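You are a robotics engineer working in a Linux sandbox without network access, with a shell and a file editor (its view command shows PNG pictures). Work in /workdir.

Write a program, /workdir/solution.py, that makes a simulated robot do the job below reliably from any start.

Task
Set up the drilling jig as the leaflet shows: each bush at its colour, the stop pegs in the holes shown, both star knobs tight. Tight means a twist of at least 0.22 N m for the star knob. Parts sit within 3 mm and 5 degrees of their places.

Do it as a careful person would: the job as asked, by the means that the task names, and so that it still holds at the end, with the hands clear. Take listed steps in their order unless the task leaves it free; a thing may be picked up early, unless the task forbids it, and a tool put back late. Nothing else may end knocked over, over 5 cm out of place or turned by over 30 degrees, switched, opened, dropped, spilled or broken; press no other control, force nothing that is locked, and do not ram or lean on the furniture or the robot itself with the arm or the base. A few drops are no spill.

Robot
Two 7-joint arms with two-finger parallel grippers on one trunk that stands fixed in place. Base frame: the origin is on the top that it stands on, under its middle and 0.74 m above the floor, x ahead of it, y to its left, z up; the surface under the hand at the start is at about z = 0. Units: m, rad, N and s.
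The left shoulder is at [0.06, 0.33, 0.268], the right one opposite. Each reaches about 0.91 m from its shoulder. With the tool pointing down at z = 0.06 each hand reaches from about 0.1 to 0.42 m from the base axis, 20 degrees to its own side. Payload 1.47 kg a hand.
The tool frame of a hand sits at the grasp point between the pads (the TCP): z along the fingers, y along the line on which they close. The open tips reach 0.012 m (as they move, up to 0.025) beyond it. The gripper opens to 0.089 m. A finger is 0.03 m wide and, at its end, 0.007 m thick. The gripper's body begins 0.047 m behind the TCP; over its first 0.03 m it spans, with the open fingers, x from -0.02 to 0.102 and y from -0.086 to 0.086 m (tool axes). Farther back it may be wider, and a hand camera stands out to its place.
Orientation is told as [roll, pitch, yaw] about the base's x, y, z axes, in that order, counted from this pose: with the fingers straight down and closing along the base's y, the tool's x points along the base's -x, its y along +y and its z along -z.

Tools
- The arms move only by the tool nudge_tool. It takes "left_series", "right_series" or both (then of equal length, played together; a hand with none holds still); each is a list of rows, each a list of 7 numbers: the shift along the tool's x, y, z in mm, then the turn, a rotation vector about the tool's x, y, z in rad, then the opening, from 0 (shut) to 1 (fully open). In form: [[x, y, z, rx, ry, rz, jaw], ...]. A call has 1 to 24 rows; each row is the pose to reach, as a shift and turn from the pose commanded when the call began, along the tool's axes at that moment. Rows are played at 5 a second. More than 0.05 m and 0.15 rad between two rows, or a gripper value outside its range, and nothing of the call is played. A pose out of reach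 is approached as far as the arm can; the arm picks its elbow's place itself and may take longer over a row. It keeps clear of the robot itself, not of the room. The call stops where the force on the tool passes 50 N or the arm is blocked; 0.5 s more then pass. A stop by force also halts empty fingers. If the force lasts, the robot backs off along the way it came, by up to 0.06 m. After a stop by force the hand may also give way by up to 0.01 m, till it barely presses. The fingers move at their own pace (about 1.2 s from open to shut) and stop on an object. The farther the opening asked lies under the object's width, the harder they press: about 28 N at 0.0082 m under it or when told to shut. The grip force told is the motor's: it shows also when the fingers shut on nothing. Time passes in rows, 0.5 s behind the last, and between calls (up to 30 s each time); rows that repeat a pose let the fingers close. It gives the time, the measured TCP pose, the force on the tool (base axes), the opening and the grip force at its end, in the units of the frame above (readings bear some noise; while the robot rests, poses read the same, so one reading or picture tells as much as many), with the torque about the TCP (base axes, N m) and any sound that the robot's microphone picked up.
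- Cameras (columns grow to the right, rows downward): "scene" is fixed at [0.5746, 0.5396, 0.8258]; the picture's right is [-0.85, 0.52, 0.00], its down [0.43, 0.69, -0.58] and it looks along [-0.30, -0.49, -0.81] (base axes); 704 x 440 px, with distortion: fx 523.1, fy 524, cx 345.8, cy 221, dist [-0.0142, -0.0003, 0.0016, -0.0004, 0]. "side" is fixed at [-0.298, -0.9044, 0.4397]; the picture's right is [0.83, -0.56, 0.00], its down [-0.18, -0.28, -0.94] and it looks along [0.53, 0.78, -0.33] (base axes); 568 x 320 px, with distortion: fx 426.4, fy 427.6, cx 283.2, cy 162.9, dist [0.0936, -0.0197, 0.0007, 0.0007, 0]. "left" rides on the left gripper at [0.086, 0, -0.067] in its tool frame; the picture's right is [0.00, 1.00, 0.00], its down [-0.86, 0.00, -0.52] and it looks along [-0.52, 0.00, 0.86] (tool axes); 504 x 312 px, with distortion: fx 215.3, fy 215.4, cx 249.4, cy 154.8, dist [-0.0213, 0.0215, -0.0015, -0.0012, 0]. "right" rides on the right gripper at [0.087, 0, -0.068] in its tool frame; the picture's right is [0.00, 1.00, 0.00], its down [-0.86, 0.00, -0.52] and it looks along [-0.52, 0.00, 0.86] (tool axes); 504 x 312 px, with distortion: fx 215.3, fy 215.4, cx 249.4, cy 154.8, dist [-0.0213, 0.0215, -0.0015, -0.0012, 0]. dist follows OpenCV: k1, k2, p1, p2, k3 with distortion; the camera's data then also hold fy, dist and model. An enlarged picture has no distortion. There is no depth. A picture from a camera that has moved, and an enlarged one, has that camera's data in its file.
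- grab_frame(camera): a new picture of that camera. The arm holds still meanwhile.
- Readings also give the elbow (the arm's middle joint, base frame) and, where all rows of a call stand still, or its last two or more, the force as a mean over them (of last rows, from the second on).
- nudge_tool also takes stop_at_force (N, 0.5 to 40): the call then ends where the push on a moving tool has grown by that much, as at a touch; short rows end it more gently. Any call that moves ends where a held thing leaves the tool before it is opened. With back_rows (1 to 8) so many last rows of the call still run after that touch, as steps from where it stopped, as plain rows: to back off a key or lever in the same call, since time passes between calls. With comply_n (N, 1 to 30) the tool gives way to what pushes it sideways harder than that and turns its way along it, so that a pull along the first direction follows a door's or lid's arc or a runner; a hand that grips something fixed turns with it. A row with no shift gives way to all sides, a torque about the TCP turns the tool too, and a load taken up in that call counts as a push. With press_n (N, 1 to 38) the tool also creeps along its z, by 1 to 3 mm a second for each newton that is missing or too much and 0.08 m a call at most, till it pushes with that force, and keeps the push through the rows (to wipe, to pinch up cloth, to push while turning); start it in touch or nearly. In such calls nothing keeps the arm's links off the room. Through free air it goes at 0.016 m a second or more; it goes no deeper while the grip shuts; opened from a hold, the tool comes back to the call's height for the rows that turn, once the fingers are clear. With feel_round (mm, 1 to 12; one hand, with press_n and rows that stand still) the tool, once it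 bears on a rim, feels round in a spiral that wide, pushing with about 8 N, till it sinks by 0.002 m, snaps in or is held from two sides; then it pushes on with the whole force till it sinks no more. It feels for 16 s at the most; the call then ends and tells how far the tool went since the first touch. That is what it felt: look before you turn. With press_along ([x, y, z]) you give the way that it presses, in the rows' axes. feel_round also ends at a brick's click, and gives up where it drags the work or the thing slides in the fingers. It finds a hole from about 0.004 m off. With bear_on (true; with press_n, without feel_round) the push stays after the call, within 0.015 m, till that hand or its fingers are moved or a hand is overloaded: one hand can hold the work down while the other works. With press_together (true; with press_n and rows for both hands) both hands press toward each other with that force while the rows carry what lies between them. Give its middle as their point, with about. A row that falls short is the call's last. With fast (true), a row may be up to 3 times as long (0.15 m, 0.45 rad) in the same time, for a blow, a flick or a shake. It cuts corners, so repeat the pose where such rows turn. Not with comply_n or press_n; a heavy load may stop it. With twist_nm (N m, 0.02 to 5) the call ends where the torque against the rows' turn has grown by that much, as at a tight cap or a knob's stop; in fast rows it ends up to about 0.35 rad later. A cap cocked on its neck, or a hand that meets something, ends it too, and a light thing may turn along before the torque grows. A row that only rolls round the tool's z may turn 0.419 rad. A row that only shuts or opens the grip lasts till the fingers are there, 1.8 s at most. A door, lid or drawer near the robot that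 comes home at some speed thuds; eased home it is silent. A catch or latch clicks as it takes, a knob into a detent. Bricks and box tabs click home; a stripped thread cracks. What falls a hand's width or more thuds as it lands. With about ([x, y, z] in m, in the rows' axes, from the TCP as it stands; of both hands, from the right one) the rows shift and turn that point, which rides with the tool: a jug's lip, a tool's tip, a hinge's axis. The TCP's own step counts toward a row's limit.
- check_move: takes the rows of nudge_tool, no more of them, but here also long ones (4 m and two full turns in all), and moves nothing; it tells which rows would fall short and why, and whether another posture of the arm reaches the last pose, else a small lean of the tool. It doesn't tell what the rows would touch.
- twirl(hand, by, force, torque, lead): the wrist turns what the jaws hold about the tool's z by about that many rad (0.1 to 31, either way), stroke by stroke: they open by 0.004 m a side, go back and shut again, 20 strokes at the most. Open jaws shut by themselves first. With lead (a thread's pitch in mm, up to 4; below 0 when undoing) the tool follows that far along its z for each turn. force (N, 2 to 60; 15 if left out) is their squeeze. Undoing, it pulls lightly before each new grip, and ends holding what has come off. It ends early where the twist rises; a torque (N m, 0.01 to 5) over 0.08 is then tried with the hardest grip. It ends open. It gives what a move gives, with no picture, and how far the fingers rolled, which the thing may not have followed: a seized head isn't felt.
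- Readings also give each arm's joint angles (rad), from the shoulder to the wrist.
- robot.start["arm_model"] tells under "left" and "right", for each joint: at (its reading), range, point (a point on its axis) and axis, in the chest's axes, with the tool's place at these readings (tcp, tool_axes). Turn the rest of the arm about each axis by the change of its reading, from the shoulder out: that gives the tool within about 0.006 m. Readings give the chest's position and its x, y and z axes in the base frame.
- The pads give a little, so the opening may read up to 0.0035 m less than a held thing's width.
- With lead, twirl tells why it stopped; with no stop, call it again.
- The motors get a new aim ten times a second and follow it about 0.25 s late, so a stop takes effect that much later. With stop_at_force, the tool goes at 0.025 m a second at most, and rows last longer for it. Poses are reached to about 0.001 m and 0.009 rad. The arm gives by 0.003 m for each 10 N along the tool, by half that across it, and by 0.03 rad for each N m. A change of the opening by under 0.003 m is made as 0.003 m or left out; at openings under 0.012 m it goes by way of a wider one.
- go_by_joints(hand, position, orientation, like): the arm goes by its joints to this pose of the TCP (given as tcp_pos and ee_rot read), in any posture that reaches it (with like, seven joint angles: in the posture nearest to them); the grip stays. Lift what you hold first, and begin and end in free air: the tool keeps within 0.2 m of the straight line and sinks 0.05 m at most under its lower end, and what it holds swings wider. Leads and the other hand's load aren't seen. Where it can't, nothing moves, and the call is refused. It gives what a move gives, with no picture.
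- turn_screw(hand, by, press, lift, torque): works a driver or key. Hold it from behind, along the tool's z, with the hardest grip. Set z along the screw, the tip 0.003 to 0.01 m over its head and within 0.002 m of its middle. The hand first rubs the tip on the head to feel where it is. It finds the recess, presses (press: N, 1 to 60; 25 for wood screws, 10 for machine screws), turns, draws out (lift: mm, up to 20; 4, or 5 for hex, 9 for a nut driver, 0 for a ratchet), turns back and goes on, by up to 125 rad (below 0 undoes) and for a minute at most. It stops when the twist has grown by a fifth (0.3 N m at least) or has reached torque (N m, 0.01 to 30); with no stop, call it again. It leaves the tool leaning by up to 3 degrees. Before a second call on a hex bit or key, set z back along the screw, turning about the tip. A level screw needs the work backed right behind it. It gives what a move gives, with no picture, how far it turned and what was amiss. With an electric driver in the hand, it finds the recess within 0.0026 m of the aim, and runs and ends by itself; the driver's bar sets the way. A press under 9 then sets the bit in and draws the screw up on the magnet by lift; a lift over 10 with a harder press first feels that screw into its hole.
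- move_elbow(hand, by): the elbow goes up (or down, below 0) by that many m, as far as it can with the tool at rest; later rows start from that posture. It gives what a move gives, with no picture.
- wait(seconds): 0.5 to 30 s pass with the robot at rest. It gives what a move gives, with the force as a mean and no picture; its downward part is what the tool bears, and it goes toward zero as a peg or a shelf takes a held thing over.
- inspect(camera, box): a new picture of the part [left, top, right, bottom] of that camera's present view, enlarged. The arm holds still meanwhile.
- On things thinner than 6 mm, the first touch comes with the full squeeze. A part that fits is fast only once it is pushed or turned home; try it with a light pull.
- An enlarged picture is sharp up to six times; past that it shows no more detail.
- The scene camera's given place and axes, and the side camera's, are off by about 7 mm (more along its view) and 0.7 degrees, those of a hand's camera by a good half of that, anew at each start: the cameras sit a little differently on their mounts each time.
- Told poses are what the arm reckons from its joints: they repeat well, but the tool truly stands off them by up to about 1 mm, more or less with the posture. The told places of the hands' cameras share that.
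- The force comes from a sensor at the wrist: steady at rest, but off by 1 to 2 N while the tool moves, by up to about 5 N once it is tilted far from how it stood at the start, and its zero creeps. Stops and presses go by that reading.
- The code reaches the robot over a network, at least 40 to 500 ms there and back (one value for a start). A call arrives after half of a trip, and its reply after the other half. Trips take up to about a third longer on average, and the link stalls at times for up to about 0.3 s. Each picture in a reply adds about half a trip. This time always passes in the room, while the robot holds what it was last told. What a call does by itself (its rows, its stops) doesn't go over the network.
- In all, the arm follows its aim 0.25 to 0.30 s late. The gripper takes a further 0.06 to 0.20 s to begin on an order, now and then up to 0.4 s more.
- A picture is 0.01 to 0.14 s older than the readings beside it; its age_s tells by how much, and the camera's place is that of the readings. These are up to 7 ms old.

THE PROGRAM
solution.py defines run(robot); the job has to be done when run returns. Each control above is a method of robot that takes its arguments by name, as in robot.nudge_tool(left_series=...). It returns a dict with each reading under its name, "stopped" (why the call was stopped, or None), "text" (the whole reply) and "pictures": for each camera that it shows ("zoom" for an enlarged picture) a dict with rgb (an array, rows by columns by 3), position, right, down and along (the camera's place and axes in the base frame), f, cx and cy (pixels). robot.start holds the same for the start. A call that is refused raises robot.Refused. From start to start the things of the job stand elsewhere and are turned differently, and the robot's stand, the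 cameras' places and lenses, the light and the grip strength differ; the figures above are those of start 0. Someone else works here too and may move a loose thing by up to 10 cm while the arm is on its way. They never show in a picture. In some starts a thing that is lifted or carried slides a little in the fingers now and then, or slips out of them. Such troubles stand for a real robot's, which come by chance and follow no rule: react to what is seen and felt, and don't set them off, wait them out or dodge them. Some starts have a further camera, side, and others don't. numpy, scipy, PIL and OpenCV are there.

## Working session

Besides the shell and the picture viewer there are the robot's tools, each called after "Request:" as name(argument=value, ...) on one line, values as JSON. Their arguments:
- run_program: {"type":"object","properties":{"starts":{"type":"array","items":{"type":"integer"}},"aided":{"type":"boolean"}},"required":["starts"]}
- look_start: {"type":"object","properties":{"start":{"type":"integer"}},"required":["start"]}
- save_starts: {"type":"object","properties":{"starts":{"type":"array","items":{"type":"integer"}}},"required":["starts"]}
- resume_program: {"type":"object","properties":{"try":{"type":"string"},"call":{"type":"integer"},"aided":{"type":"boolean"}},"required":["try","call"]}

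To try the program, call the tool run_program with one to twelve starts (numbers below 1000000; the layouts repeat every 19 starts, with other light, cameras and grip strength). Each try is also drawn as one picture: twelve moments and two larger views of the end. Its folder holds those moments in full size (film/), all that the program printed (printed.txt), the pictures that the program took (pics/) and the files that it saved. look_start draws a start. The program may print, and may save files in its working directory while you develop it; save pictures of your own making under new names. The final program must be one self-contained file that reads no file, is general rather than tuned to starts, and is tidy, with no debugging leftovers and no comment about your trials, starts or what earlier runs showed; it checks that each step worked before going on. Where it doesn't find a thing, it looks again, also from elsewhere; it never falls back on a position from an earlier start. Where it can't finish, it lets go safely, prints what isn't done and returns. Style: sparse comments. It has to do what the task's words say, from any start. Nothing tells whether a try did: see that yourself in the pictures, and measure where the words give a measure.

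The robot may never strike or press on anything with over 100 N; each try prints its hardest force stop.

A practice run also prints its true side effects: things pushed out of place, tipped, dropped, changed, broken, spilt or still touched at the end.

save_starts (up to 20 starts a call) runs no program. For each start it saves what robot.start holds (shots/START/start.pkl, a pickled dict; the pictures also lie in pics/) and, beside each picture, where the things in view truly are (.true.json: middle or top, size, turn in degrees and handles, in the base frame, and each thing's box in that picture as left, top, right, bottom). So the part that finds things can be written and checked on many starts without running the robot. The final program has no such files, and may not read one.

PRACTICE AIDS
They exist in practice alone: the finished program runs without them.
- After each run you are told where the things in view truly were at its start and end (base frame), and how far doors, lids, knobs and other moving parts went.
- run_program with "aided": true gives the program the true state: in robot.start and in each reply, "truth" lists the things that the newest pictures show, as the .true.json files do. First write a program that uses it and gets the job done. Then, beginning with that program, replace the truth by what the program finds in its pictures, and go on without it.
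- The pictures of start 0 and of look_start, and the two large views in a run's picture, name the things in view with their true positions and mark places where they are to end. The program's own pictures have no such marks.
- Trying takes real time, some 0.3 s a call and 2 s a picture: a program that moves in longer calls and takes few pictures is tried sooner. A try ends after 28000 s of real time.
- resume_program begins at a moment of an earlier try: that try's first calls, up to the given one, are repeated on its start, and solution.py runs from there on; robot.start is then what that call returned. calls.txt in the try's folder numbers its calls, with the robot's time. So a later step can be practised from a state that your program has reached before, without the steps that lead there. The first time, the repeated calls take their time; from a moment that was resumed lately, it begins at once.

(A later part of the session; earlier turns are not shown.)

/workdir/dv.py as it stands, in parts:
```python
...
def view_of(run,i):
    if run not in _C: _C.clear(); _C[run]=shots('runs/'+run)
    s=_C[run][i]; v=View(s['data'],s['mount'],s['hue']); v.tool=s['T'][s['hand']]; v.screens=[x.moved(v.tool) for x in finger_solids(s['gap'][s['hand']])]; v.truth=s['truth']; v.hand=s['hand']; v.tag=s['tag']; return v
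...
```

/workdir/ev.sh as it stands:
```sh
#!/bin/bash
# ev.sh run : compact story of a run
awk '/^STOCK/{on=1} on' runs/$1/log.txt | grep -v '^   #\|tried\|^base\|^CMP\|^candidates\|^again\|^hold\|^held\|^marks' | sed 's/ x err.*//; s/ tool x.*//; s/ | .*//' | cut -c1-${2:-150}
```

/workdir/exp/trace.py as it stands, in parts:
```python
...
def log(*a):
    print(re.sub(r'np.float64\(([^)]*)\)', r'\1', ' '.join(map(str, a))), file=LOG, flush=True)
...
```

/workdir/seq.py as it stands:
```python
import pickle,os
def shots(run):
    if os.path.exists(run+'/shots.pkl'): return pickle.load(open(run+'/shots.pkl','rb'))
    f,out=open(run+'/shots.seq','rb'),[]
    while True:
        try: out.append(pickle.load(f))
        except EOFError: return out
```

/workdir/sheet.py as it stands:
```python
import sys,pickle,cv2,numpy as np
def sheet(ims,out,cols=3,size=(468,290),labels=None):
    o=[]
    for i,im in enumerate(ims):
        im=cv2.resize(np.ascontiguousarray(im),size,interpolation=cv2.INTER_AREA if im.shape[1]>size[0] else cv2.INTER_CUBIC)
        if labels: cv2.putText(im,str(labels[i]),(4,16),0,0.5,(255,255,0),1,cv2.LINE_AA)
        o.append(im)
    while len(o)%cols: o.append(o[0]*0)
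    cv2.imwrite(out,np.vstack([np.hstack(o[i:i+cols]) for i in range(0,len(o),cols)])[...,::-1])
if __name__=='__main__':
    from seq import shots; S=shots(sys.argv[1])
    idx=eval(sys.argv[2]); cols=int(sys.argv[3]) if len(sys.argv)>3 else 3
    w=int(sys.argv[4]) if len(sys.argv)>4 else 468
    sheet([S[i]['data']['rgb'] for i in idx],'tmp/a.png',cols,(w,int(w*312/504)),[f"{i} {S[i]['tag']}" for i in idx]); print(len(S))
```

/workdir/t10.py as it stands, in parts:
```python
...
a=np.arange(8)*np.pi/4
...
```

```bash
cd /workdir; for r in 191 207; do echo == $r; ./ev.sh 025_start$r 170 | head -70; done
```

```text
== 191
STOCK [(-42, 80), (-42, -40)] []
STEP fence (32, 0, 5) 0
plans fence 18 3.94 r g0.42 lean1.57 gap38 r0.366 tw1.3
DROPPED low fence 17
TROUBLE dropped for practice
STEP fence (32, 0, 5) 1
FOUND fence 0.96 [ 363.123 -114.806    9.   ] tilt 90 yaw -74
      truth [([357.0, -116.0, 9.0], 90)]
plans fence 15 3.94 r g0.42 lean1.57 gap38 r0.364 tw1.3
meeting 0.9 [-0.261 -0.167  0.364] [ 0.345  0.42  -0.178]
>> probe fence [-0.182  0.552  0.513] depth 12.5
>> in fence [-0.282  0.752  0.713] 0.5
>> seen fence 0.92 0.59 [ 0.242 -0.243  0.672] 0.9 -0.1
RESULT ok fence
STEP riser (10, 100, 18.0) 0
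plans riser 12 0.45 l g0.40 lean0.00 gap50 r0.323 tw1.2
TROUBLE the fingers missed the riser block
STEP riser (10, 100, 18.0) 1
FOUND riser 0.85 [86.436 81.138 15.   ] tilt 0 yaw 75
      truth [([160.0, 258.0, 15.0], 0), ([87.0, 81.0, 15.0], 0)]
plans riser 12 0.49 r g0.40 lean0.00 gap50 r0.412 tw-0.2
DROPPED low riser 56
TROUBLE dropped for practice
STEP riser (10, 100, 18.0) 2
FOUND riser 0.88 [82.629 87.346 15.   ] tilt 0 yaw -2
      truth [([160.0, 258.0, 15.0], 0), ([83.0, 88.0, 15.0], 0)]
plans riser 40 0.53 r g0.30 lean0.15 gap50 r0.420 tw0.0
>> probe riser [0.276 0.166 0.55 ] depth 54.5
>> in riser [0.176 0.066 0.65 ] 0.5
>> seen riser 0.91 0.18 [ 0.079 -0.004  0.363] 0.3 0.4
RESULT ok riser
STEP riser (10, -100, 18.0) 0
plans riser 12 1.53 l g0.90 lean0.45 gap50 r0.129 tw-0.4
>> probe riser [0.095 0.133 0.131] depth 54.9
>> in riser [0.195 0.233 0.231] 0.1
>> seen riser 0.88 0.5 [-0.159 -0.05   0.057] 0.9 0.7
RESULT ok riser
STEP bar (10, 0, 48) 0
plans bar 12 0.06 l g0.00 lean0.00 gap52 r0.240 tw-1.5
DROPPED bar from [281.441 149.854 160.596] [-0.112 -0.994 -0.   ]
TROUBLE dropped for practice
STEP bar (10, 0, 48) 1
FOUND washer 0.83 [215.235 390.919  23.25 ] tilt 0 yaw 0
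      truth []
FOUND washer 0.79 [220.226 342.926  23.25 ] tilt 0 yaw 0
      truth []
FOUND knob 0.87 [ 104.022 -116.465   18.5  ] tilt 0 yaw 49
      truth []
FOUND holder 0.89 [ 321.988 -304.555   11.   ] tilt 0 yaw 0
      truth []
FOUND red 0.85 [ 215.862 -320.514   20.2  ] tilt 0 yaw 0
      truth []
FOUND yellow 0.9 [ 209.761 -175.269   20.2  ] tilt 0 yaw 0
      truth []
FOUND blue 0.82 [ 240.533 -226.282   20.2  ] tilt 0 yaw 0
      truth []
FOUND knob 0.81 [ 116.83  -403.678   18.5  ] tilt 0 yaw 29
      truth []
FOUND green 0.77 [ 399.545 -382.589   12.116] tilt 77 yaw -1
      truth []
FOUND peg 0.78 [ 199.977 -492.033   22.95 ] tilt 0 yaw 0
      truth []
FOUND peg 0.73 [ 227.322 -448.108   22.95 ] tilt 0 yaw 0
      truth []
RESULT FAILED bar a guide bar was not found
STOPPED a guide bar was not found
real time 948.4394009113312 cpu 182.688473402
== 207
STOCK [(-42, 80), (-42, -40)] []
STEP fence (32, 0, 5) 0
plans fence 4 6.07 l g2.00 lean1.70 gap32 r0.522 tw-0.8
meeting 0.87 [-0.861  0.453  1.597] [ 0.523 -0.583  0.552]
>> probe fence [ 0.147 -0.509 -0.187] depth 13.2
>> in fence [ 0.247 -0.409  0.113] -0.2
>> seen fence 0.77 0.61 [-0.23   0.089  0.191] 0.5 -0.2
RESULT ok fence
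STEP riser (10, 100, 18.0) 0
plans riser 32 0.26 l g0.00 lean0.00 gap50 r0.431 tw-1.3
>> probe riser [ 0.121  0.12  -0.068] depth 55.1
>> in riser [0.121 0.02  0.032] -0.1
>> seen riser 0.87 0.46 [ 0.034  0.059 -0.372] 0.2 0.1
RESULT ok riser
STEP riser (10, -100, 18.0) 0
plans riser 16 0.19 r g0.00 lean0.00 gap50 r0.497 tw0.9
>> probe riser [ 0.58  -0.551 -0.526] depth 55.5
>> in riser [ 0.48  -0.551 -0.426] -0.5
>> seen riser 0.87 0.31 [-0.011  0.009 -0.317] 0.0 -0.1
RESULT ok riser
STEP bar (10, 0, 48) 0
plans bar 8 0.06 l g0.00 lean0.00 gap52 r0.364 tw-1.3
DROPPED bar from [395.153 300.928 155.466] [-0.202 -0.979 -0.   ]
TROUBLE dropped for practice
STEP bar (10, 0, 48) 1
FOUND holder 0.92 [ 421.365 -154.937   11.   ] tilt 0 yaw 0
      truth [([422.0, -155.0, 11.0], 0)]
FOUND washer 0.88 [218.85  490.325  23.25 ] tilt 0 yaw 0
      truth [([194.0, 532.0, 23.0], 0), ([219.0, 491.0, 23.0], 0)]
FOUND washer 0.88 [194.323 531.283  23.25 ] tilt 0 yaw 0
      truth [([194.0, 532.0, 23.0], 0), ([219.0, 491.0, 23.0], 0)]
FOUND knob 0.74 [143.914  67.497  18.5  ] tilt 0 yaw 46
      truth [([145.0, 67.0, 13.0], 0), ([174.0, -161.0, 13.0], 0)]
FOUND red 0.9 [ 351.077 -150.429   20.2  ] tilt 0 yaw 0
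      truth [([352.0, -150.0, 13.0], 0)]
FOUND yellow 0.82 [240.013  19.373  20.2  ] tilt 0 yaw 0
      truth [([241.0, 19.0, 13.0], 0)]
FOUND green 0.82 [ 397.6   -175.154   28.7  ] tilt 0 yaw 0
      truth [([398.0, -175.0, 22.0], 0)]
FOUND blue 0.88 [316.574 -10.747  20.2  ] tilt 0 yaw 0
      truth [([317.0, -10.0, 13.0], 0)]
FOUND knob 0.91 [ 173.143 -161.456   18.5  ] tilt 0 yaw -15
      truth [([145.0, 67.0, 13.0], 0), ([174.0, -161.0, 13.0], 0)]
FOUND peg 0.78 [ 245.324 -243.589   22.95 ] tilt 0 yaw 0
      truth [([246.0, -244.0, 16.0], 0), ([335.0, -249.0, 16.0], 0)]
FOUND peg 0.8 [ 334.694 -249.066   22.95 ] tilt 0 yaw 0
      truth [([246.0, -244.0, 16.0], 0), ([335.0, -249.0, 16.0], 0)]
RESULT FAILED bar a guide bar was not found
STOPPED a guide bar was not found
real time 785.0770704746246 cpu 145.175740115
```

```bash
cd /workdir && for r in 191 207; do awk '/^DROPPED bar/{on=1} on' runs/025_start$r/log.txt | grep 'picture\|tried\|candidates bar\|marks' | head -24 | cut -c1-160; done; python3 - <<'E'
from dv import *
ims=[];lab=[]
for r in ('191','207'):
    L=open(f'runs/025_start{r}/log.txt').read().split('DROPPED bar')[1]
    idx=[int(m) for m in re.findall(r'picture (\d+)',L)][:6]
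    for i in idx: ims.append(view_of('025_start'+r,i).rgb); lab.append(f'{r} {i}')
sheet(ims,'tmp/a.png',3,(504,312),lab)
E
```

```text
   #317 l picture 81 glance.overview zoom 1.0
candidates bar [(0.74, [403.0, 183.0, 7.0]), (0.37, [411.0, 71.0, 27.0])]
   #319 l picture 82 pursue.examine zoom 1.1
      tried bar 0.83 0.88 [400.401 181.539   7.   ] 0
      tried bar 0.72 0.88 [400.394 181.575   7.   ] 0
      tried bar 0.63 0.88 [400.395 181.541   7.   ] 0
marks ('yellow', 'blue', 'green', 'red') 3.8e-06
   #322 l picture 83 pursue.examine zoom 1.1
      tried bar 0.4 0.33 [413.003 103.003  18.562] 0
      tried bar 0.35 0.43 [404.851 103.863  16.189] 0
      tried bar 0.35 0.35 [404.188  92.287  11.745] 0
      tried bar 0.3 0.25 [433.625  78.816   7.   ] 0
marks ('red', 'blue', 'green', 'yellow') 0.0
   #324 l picture 84 glance.overview zoom 1.0
candidates bar [(0.51, [395.0, 143.0, 27.0])]
   #326 l picture 85 pursue.examine zoom 1.3
      tried bar 0.61 0.57 [400.983 148.565  11.028] 0
      tried bar 0.6 0.57 [401.056 149.236  13.936] 0
      tried bar 0.48 0.57 [401.038 149.225  13.875] 0
      tried bar 0.47 0.57 [400.981 148.694  11.25 ] 0
marks ('red', 'blue', 'yellow', 'green') 0.0
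   #328 l picture 86 glance.overview zoom 1.0
   #330 l picture 87 glance.overview zoom 1.0
   #332 l picture 88 glance.overview zoom 1.0
   #268 l picture 69 glance.overview zoom 1.0
candidates bar [(0.73, [454.0, 301.0, 27.0]), (0.49, [478.0, 229.0, 27.0])]
   #270 l picture 70 pursue.examine zoom 1.1
      tried bar 0.78 0.66 [456.723 296.786  26.923] 0
      tried bar 0.68 0.63 [453.828 297.276  17.964] 0
marks ('green', 'red', 'blue', 'yellow') 0.0
   #273 l picture 71 pursue.examine zoom 1.1
      tried bar 0.61 0.61 [468.569 260.2    27.119] 0
      tried bar 0.48 0.5 [475.568 229.64   14.932] 0
marks ('green', 'red', 'yellow', 'blue') 0.0
   #275 l picture 72 glance.overview zoom 1.0
candidates bar [(0.79, [454.0, 301.0, 27.0])]
   #277 l picture 73 pursue.examine zoom 1.1
      tried bar 0.7 0.72 [458.126 290.022   7.   ] 0
      tried bar 0.6 0.63 [455.766 294.27   20.936] 0
marks ('red', 'yellow', 'blue', 'green') 0.0
   #279 l picture 74 glance.overview zoom 1.0
   #281 l picture 75 glance.overview zoom 1.0
   #283 l picture 76 glance.overview zoom 1.0
   #285 l picture 77 glance.overview zoom 1.0
   #288 r picture 78 glance.overview zoom 1.0
   #290 r picture 79 glance.overview zoom 1.0
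   #292 r picture 80 glance.overview zoom 1.0
   #294 r picture 81 glance.overview zoom 1.0
```

View /workdir/tmp/a.png

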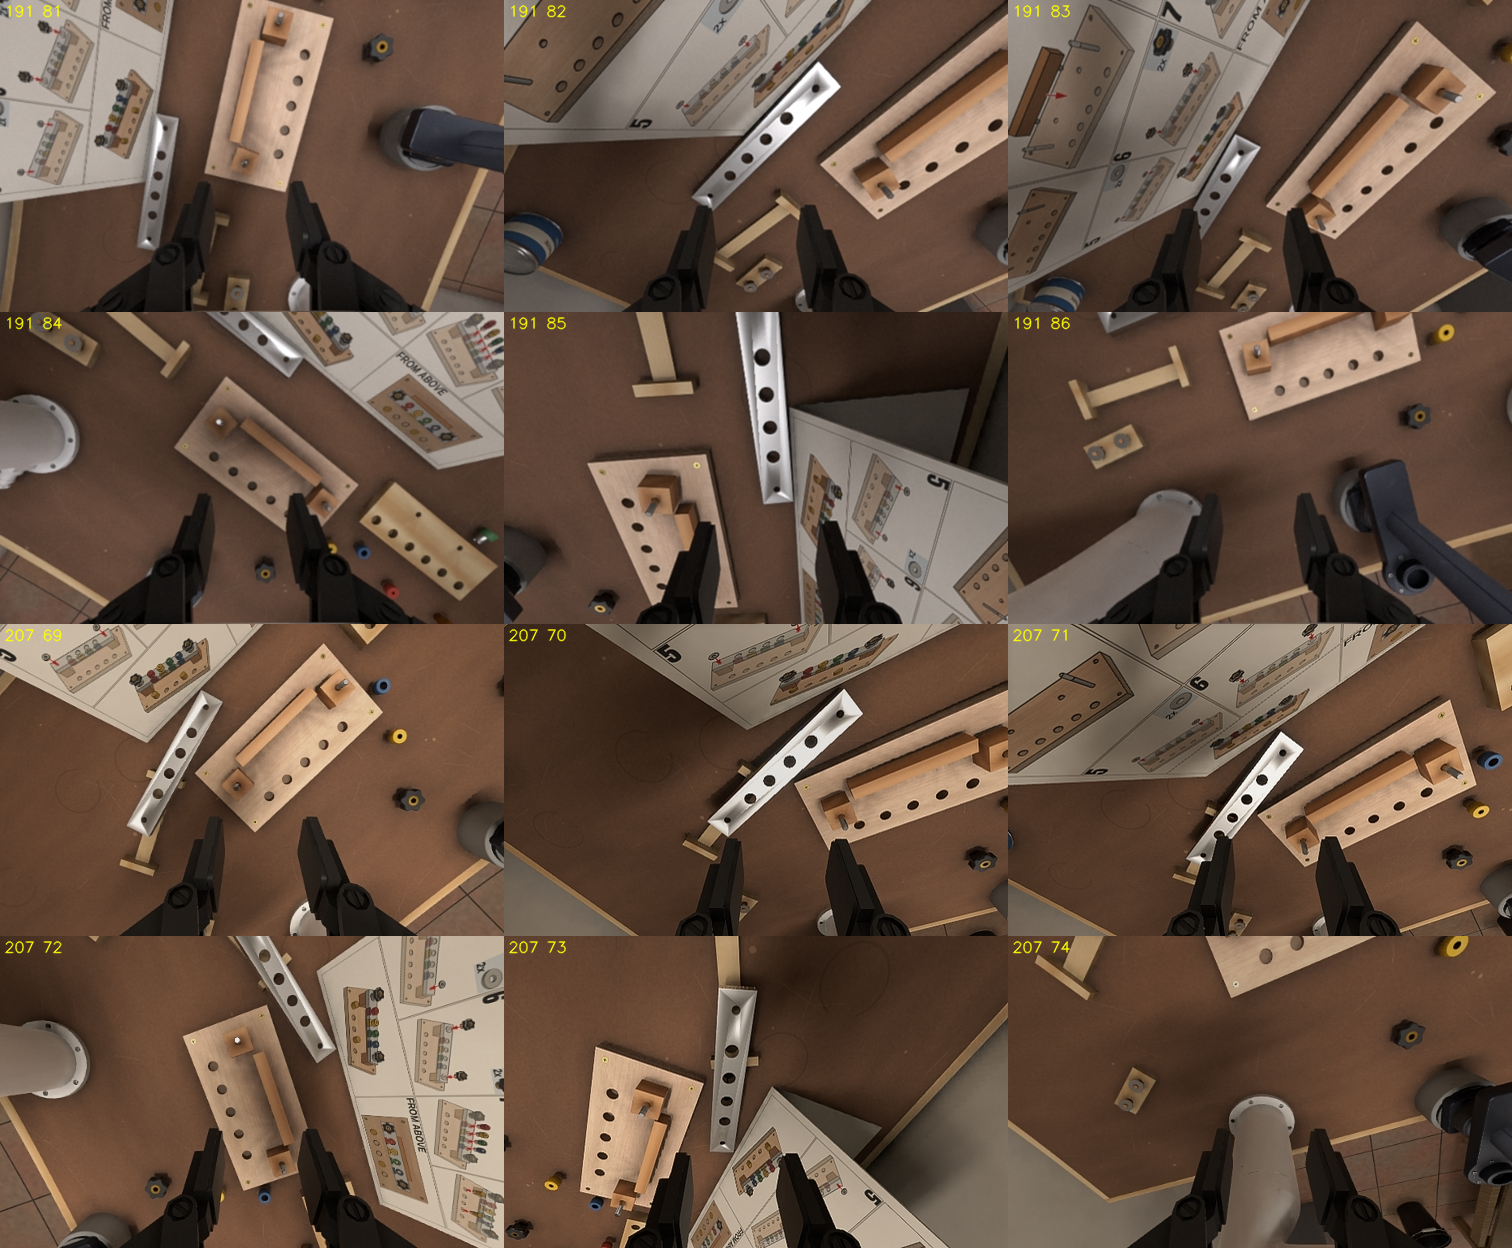

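```bash
cd /workdir && ./ev.sh 025_start199 170 | sed -n 12,150p | grep -v "truth\|probe"
```

```text
meeting 0.93 [ 0.702  0.478 -0.054] [ 0.595 -0.036  0.196]
>> in fence [-0.207 -0.2    1.274] 1.2
>> seen fence 0.93 0.54 [0.373 0.118 0.262] 0.3 -0.0
RESULT ok fence
STEP riser (10, 100, 18.0) 0
plans riser 10 1.47 l g0.90 lean0.45 gap50 r0.118 tw0.2
DROPPED riser from [123.933 241.99  148.633] [ 0.956 -0.293 -0.   ]
TROUBLE dropped for practice
STEP riser (10, 100, 18.0) 1
FOUND riser 0.64 [163.863 213.197  18.   ] tilt 90 yaw 162
plans riser 0 
TROUBLE no grip on the riser block can be reached
STEP riser (10, 100, 18.0) 2
FOUND riser 0.65 [163.522 213.356  18.   ] tilt 90 yaw 162
plans riser 0 
TROUBLE no grip on the riser block can be reached
STEP riser (10, 100, 18.0) 3
FOUND riser 0.63 [163.758 213.203  18.   ] tilt 90 yaw 162
>> dragged [-32.528 -78.53    0.   ] [-32.74  -78.721  -0.099]
TROUBLE the riser block had to be drawn into the open
STEP riser (10, 100, 18.0) 4
FOUND riser 0.61 [131.832 137.442  18.   ] tilt 90 yaw 162
plans riser 65 3.68 l g0.12 lean1.57 gap50 r0.217 tw0.8
meeting 0.57 [-0.267  1.562  0.4  ] [0.46  0.898 0.585]
>> in riser [-0.086  0.09   0.937] 0.7
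>> seen riser 0.84 0.17 [0.061 0.097 0.293] 0.5 0.1
RESULT ok riser
STEP riser (10, -100, 18.0) 0
plans riser 8 0.08 l g0.00 lean0.00 gap50 r0.261 tw-1.7
>> in riser [-0.192 -0.067  0.12 ] 0.1
>> seen riser 0.88 0.25 [-0.288 -0.085  0.531] 1.4 0.4
RESULT ok riser
STEP bar (10, 0, 48) 0
plans bar 10 0.07 l g0.00 lean0.00 gap52 r0.234 tw-1.5
DROPPED low bar 60
TROUBLE dropped for practice
STEP bar (10, 0, 48) 1
FOUND bar 0.7 [248.502 357.388   7.   ] tilt 0 yaw 37
plans bar 0 
TROUBLE no grip on the guide bar can be reached
STEP bar (10, 0, 48) 2
FOUND bar 0.72 [252.672 359.429  26.14 ] tilt 0 yaw 38
plans bar 30 1.23 l g0.70 lean0.15 gap52 r0.196 tw-1.1
STEP bar (10, 0, 48) 3
plans bar 16 2.08 l g1.16 lean0.30 gap46 r0.185 tw-1.1
>> set down [ 0.011  0.255 -1.513]
STEP bar (10, 0, 48) 4
plans bar 12 0.03 l g0.00 lean0.00 gap52 r0.364 tw-0.8
>> in bar [-0.073  0.229 -0.004] -0.1
>> seen bar 0.86 0.88 [-0.204  0.031  0.899] 0.7 -0.1
RESULT ok bar
STEP washer (10, 100, 62.0) 0
plans washer 14 2.08 l g1.13 lean0.45 gap38 r0.112 tw0.1
DROPPED low washer 48
TROUBLE dropped for practice
STEP washer (10, 100, 62.0) 1
FOUND washer 0.93 [168.521 322.408  23.25 ] tilt 0 yaw 0
plans washer 14 2.08 l g1.13 lean0.45 gap38 r0.111 tw0.1
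>> in washer [ 0.897 -0.231  5.504] 5.4
>> seen washer 0.86 0.93 [0.017 0.029 0.503] 0.2 -0.0
RESULT ok washer
STEP washer (10, -100, 62.0) 0
plans washer 14 2.08 l g1.13 lean0.45 gap38 r0.105 tw-0.1
DROPPED low washer 15
TROUBLE dropped for practice
STEP washer (10, -100, 62.0) 1
TROUBLE there is no place to set the washer down
STEP washer (10, -100, 62.0) 2
TROUBLE there is no place to set the washer down
STEP washer (10, -100, 62.0) 3
TROUBLE there is no place to set the washer down
STEP washer (10, -100, 62.0) 4
TROUBLE there is no place to set the washer down
STEP washer (10, -100, 62.0) 5
TROUBLE there is no place to set the washer down
STEP washer (10, -100, 62.0) 6
TROUBLE there is no place to set the washer down
STEP washer (10, -100, 62.0) 7
TROUBLE there is no place to set the washer down
STEP washer (10, -100, 62.0) 8
TROUBLE there is no place to set the washer down
STEP washer (10, -100, 62.0) 9
TROUBLE there is no place to set the washer down
STEP washer (10, -100, 62.0) 10
TROUBLE there is no place to set the washer down
STEP washer (10, -100, 62.0) 11
TROUBLE there is no place to set the washer down
RESULT FAILED washer the washer could not be put in its place
STEP knob (10, 100, 64.5) 0
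plans knob 24 0.06 l g0.00 lean0.00 gap49 r0.478 tw-0.3
RESULT ok knob
STEP knob (10, -100, 64.5) 0
plans knob 12 2.58 r g0.83 lean0.30 gap49 r0.142 tw0.3
TROUBLE the fingers missed the star knob
STEP knob (10, -100, 64.5) 1
FOUND knob 0.88 [ 239.993 -242.985   18.5  ] tilt 0 yaw 58
plans knob 101 0.61 l g0.00 lean0.00 gap43 r0.601 tw-0.9
RESULT ok knob
STEP red (0, 54, 0.5) 0
plans red 24 0.52 r g0.00 lean0.00 gap36 r0.279 tw-0.0
>> in red [-0.664  1.4    6.279] 6.3
>> seen red 0.85 0.96 [ 0.092 -0.085  4.844] 0.4 0.0
>> pressed red 0.0 [-0.362 -0.783  0.041]
>> seen red 0.9 0.96 [ 0.249 -0.009 -0.503] 0.8 0.0
RESULT ok red
STEP yellow (0, 18, 0.5) 0
plans yellow 16 0.37 l g0.00 lean0.00 gap36 r0.448 tw-2.3
>> in yellow [-0.962  0.041  6.863] 6.9
>> seen yellow 0.85 0.96 [-0.062  0.36   7.591] 1.1 0.0
>> pressed yellow 0.3 [-0.662  0.017  0.341]
>> seen yellow 0.84 0.96 [-0.033  0.23   0.652] 0.7 0.0
RESULT ok yellow
STEP green (0, -18, 0.5) 0
plans green 12 0.04 r g0.00 lean0.00 gap36 r0.447 tw0.0
>> in green [-0.026 -0.107  7.12 ] 7.1
>> seen green 0.77 0.96 [-0.012 -0.068  6.723] 0.2 0.0
>> pressed green 0.1 [ 0.237 -0.184  0.141]
>> seen green 0.87 0.96 [ 0.109 -0.465 -1.649] 1.6 0.0
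RESULT ok green
STEP blue (0, -54, 0.5) 0
plans blue 14 0.36 r g0.23 lean0.00 gap36 r0.450 tw-2.0
```

```bash
cd /workdir && L=runs/025_start199/log.txt; awk '/STEP washer \(10, -100, 62.0\) 0/{on=1} /STEP washer \(10, -100, 62.0\) 2/{on=0} on' $L | cut -c1-190 | head -40; echo ...; awk '/STEP peg/{on=1} on' $L | grep -B12 -A6 "could not be lifted" | grep -v tried | cut -c1-200 | head -60
```

```text
STEP washer (10, -100, 62.0) 0
plans washer 14 2.08 l g1.13 lean0.45 gap38 r0.105 tw-0.1 | 2.08 l g1.13 lean0.45 gap38 r0.105 tw0.1 | 2.24 l g1.53 lean0.45 gap38 r0.106 tw-0.1
   #573 l go_by_joints 1.6s t=1104.5 0  p [187.  377.3 149.9] F [-1.  -0.4 -0.1] gap 53.6 q [-0.3  -0.73 -0.01  2.86 -0.03  1.46 -0.04] 
   #574 l nudge_tool 0.5s t=1105.7 1  p [186.6 376.8 109.7] F [-1.6 -0.1  0. ] gap 53.6 
   #575 l check_move 0.3s all short: row 1 (row 1: the arm would meet the robot's body; short by 0.006 m and 0.0 rad; no clear posture reaches the last pose from here; it does with the tool 
   #577 l nudge_tool 0.6s t=1107.8 2  p [184.  384.7 109.7] F [-1.   0.   0.2] gap 53.6 
   #579 l nudge_tool 0.7s t=1109.9 2  p [184.1 384.6 109.7] F [-0.9  0.   0.1] gap 57.5 
   #580 l picture 150 pick.look_again zoom 3.5
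again washer 0.71 [-0.473  0.02   0.   ] 0.0
   #581 l nudge_tool 1.7s t=1114.4 8 {'stop_at_force': 5} p [157.  369.6  46.5] F [-1.3  0.1  0.6] gap 37.5 
   #582 l nudge_tool 1.5s t=1116.4 2  p [156.9 369.6  46.6] F [-1.3  0.   0.6] gap 23.2 
   #583 l picture 151 pick.note_hold zoom 6.0
hold washer 0.82 0.88 [-0.083 -0.067 -0.01 ] [-0.08  -0.048  0.249]
   #584 l nudge_tool 1.6s t=1118.2 2  p [156.8 369.4  47.6] F [-1.2  0.1  0.4] gap 23.2 q [-0.4  -0.57 -0.07  3.11 -0.    1.04  0.07] left hand out of reach, approached as far as the arm can
   #585 l nudge_tool 1.2s t=1119.8 4  p [156.9 369.5  47.6] F [-1.2  0.1  0.4] gap 32.0 q [-0.4  -0.57 -0.07  3.11 -0.    1.04  0.07] left hand out of reach, approached as far as the arm can
   #586 l nudge_tool 1.7s t=1121.8 2  p [156.9 369.5  47.6] F [-1.3  0.2  0.6] gap 22.3 
DROPPED low washer 15
TROUBLE dropped for practice
   #587 l wait 2.0s t=1123.4 0 {'seconds': 0.7} p [156.9 369.5  47.6] F [-1.2  0.2  0.6] gap 22.3 
   #588 l nudge_tool 1.6s t=1124.8 2  p [156.9 369.5  47.6] F [-1.1  0.1  0.6] gap 22.3 
   #589 l nudge_tool 1.5s t=1126.0 8 {'stop_at_force': 25} p [156.9 369.5  47.6] F [-1.2  0.2  0.6] gap 22.3 q [-0.4  -0.57 -0.07  3.11 -0.    1.04  0.07] left hand out of reach, approached 
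   #590 r wait 1.9s t=1127.7 0 {'seconds': 0.7} p [ 200.4 -330.2  559.8] F [-0.8 -0.1 -0.3] gap 66.5 
   #591 r nudge_tool 1.6s t=1129.0 2  p [ 200.4 -330.2  559.8] F [-0.8 -0.1 -0.3] gap 66.5 
STEP washer (10, -100, 62.0) 1
   #592 l check_move 0.8s all short: row 1 (row 1: the arm would meet the robot's body; short by 0.102 m and 0.0 rad; another posture of the arm reaches the last pose)
   #593 l check_move 0.7s all short: row 1 (row 1: the arm would meet the robot's body; short by 0.172 m and 0.0 rad; another posture of the arm reaches the last pose)
   #594 l check_move 0.7s all short: row 1 (row 1: the arm would meet the robot's body; short by 0.292 m and 0.0 rad; another posture of the arm reaches the last pose)
   #595 l check_move 0.7s all short: row 1 (row 1: the arm would meet the robot's body; short by 0.372 m and 0.0 rad; another posture of the arm reaches the last pose)
   #596 l check_move 0.7s all short: row 1 (row 1: the arm would meet the robot's body; short by 0.102 m and 0.0 rad; another posture of the arm reaches the last pose)
   #597 l check_move 0.7s all short: row 1 (row 1: the arm would meet the robot's body; short by 0.172 m and 0.0 rad; another posture of the arm reaches the last pose)
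   #598 l check_move 0.7s all short: row 1 (row 1: the arm would meet the robot's body; short by 0.292 m and 0.0 rad; another posture of the arm reaches the last pose)
   #599 l check_move 0.7s all short: row 1 (row 1: the arm would meet the robot's body; short by 0.372 m and 0.0 rad; another posture of the arm reaches the last pose)
   #600 l check_move 0.7s all short: row 1 (row 1: the arm would meet the robot's body; short by 0.102 m and 0.0 rad; another posture of the arm reaches the last pose)
   #601 l check_move 0.6s all short: row 1 (row 1: the arm would meet the robot's body; short by 0.172 m and 0.0 rad; another posture of the arm reaches the last pose)
   #602 l check_move 0.8s all short: row 1 (row 1: the arm would meet the robot's body; short by 0.292 m and 0.0 rad; another posture of the arm reaches the last pose)
   #603 l check_move 0.8s all short: row 1 (row 1: the arm would meet the robot's body; short by 0.372 m and 0.0 rad; another posture of the arm reaches the last pose)
   #604 l check_move 0.7s all short: row 1 (row 1: the arm would meet the robot's body; short by 0.102 m and 0.0 rad; another posture of the arm reaches the last pose)
   #605 l check_move 0.6s all short: row 1 (row 1: the arm would meet the robot's body; short by 0.172 m and 0.0 rad; another posture of the arm reaches the last pose)
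   #606 l check_move 0.8s all short: row 1 (row 1: the arm would meet the robot's body; short by 0.292 m and 0.0 rad; another posture of the arm reaches the last pose)
   #607 l check_move 0.8s all short: row 1 (row 1: the arm would meet the robot's body; short by 0.372 m and 0.0 rad; another posture of the arm reaches the last pose)
...
STEP peg (-42, 80, 4) 0
plans peg 20 0.33 r g0.00 lean0.00 gap36 r0.224 tw-0.1 | 0.34 r g0.00 lean0.00 gap36 r0.224 tw0.2 | 0.35 l g0.00 lean0.00 gap36 r0.558 tw0.2
   #1854 r go_by_joints 1.6s t=2259.2 0  p [ 240.3 -197.7  111.4] F [-1.9  0.5 -0.5] gap 49.9 q [ 0.62 -0.77  0.02  3.03  0.01  0.89  0.1 ] 
   #1856 r nudge_tool 0.7s t=2261.2 2  p [ 240.4 -197.6  111.4] F [-1.7  0.5 -0.5] gap 55.9 
   #1857 r picture 190 pick.look_again zoom 2.4
again peg 0.86 [-0.178  0.27   0.   ] 0.0
   #1858 r nudge_tool 1.8s t=2265.8 8 {'stop_at_force': 5} p [ 240.  -196.9   41.5] F [-1.6  0.6 -0.4] gap 36.1 
   #1859 r nudge_tool 1.2s t=2267.7 2  p [ 239.9 -197.    41.6] F [-1.9  0.6 -0.4] gap 22.1 
   #1860 r picture 191 pick.note_hold zoom 4.2
hold peg 0.68 0.89 [-0.138 -0.138 -0.006] [-0.062  0.177 -0.055]
   #1861 r nudge_tool 1.7s t=2270.4 3 {'stop_at_force': 35} p [ 240.1 -197.4   66.4] F [-1.8  0.2 -1.5] gap 22.1 
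   #1862 r nudge_tool 0.5s t=2271.3 3  p [ 240.7 -197.    70.3] F [-1.5  0.6 -1. ] gap 10.8 stopped in row 1 (right hand): the held thing left the tool [=meas]
TROUBLE the stop peg could not be lifted
   #1863 l wait 0.8s t=2273.0 0 {'seconds': 0.7} p [200.1 329.4 560. ] F [-0.6  0.6 -0.3] gap 49.9 
   #1864 l nudge_tool 0.7s t=2274.4 2  p [200.1 329.4 560. ] F [-0.5  0.6 -0.3] gap 49.9 
   #1865 r wait 0.8s t=2276.0 0 {'seconds': 0.7} p [ 240.5 -197.1   70.1] F [-1.6  0.6 -0.8] gap 10.8 
   #1866 r nudge_tool 0.7s t=2277.3 2  p [ 240.5 -197.1   70.1] F [-1.6  0.5 -0.8] gap 10.8 
   #1867 r nudge_tool 1.1s t=2279.2 2  p [ 240.5 -197.1   70. ] F [-1.6  0.5 -0.9] gap 28.8 
   #1868 r nudge_tool 1.9s t=2283.2 8 {'stop_at_force': 10} p [ 240.3 -197.5  145.4] F [-1.6  0.6 -0.6] gap 28.8 
--
plans peg 16 1.58 r g0.90 lean0.45 gap36 r0.115 tw-0.1 | 1.58 r g0.90 lean0.45 gap36 r0.115 tw0.1 | 1.71 r g1.13 lean0.45 gap36 r0.108 tw-0.1
   #1944 l go_by_joints 2.9s t=2400.9 0  p [199.4 330.6 560.3] F [-0.2  0.7 -0.4] gap 49.7 q [-0.01 -0.7   0.    1.57  0.    2.27 -0.01] 
   #1945 r go_by_joints 1.8s t=2403.5 0  p [ 196.2 -279.6  149.7] F [-1.7  0.2 -0.4] gap 27.6 q [ 0.3  -0.68  0.01  2.83  0.03  1.44  0.04] 
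   #1946 r nudge_tool 0.8s t=2404.9 2  p [ 196.  -279.5  102.9] F [-1.8  0.5 -0.3] gap 27.6 
   #1948 r nudge_tool 1.2s t=2407.5 2  p [ 196.1 -279.9  102.7] F [-1.8  0.3 -0.7] gap 55.7 
   #1949 r picture 205 pick.look_again zoom 2.6
again peg 0.81 [-0.237  0.173  0.   ] 0.0
   #1950 r nudge_tool 2.6s t=2412.0 8 {'stop_at_force': 5} p [ 166.1 -287.9   40. ] F [-1.6  0.5 -0.7] gap 35.7 
   #1951 r nudge_tool 1.4s t=2413.8 2  p [ 166.2 -287.9   40. ] F [-1.3  0.4 -0.6] gap 21.6 
   #1952 r picture 206 pick.note_hold zoom 4.0
hold peg 0.61 0.77 [ 0.181  0.69  -0.007] [-0.018  0.534 -0.156]
   #1953 r nudge_tool 1.9s t=2416.3 3 {'stop_at_force': 35} p [ 167.3 -287.7   64.7] F [-1.2  0.3 -0.6] gap 10.8 stopped in row 3 (right hand): the held thing left the tool [=meas]
TROUBLE the stop peg could not be lifted
   #1954 l wait 0.9s t=2418.0 0 {'seconds': 0.7} p [199.7 330.5 560.1] F [-0.1  0.8 -0.5] gap 49.7 
   #1955 l nudge_tool 1.0s t=2419.3 2  p [199.7 330.4 560.1] F [-0.1  0.9 -0.6] gap 49.7 
   #1956 r wait 1.0s t=2421.0 0 {'seconds': 0.7} p [ 167.1 -287.7   64.5] F [-1.5  0.3 -0.4] gap 10.8 
   #1957 r nudge_tool 0.8s t=2422.3 2  p [ 167.1 -287.7   64.5] F [-1.5  0.3 -0.6] gap 10.8 
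   #1958 r nudge_tool 0.8s t=2424.1 2  p [ 167.1 -287.7   64.5] F [-1.7  0.4 -0.6] gap 28.8 
   #1959 r nudge_tool 1.8s t=2428.0 8 {'stop_at_force': 10} p [ 167.1 -287.3  140. ] F [-1.7  0.2 -0.7] gap 28.8 
```

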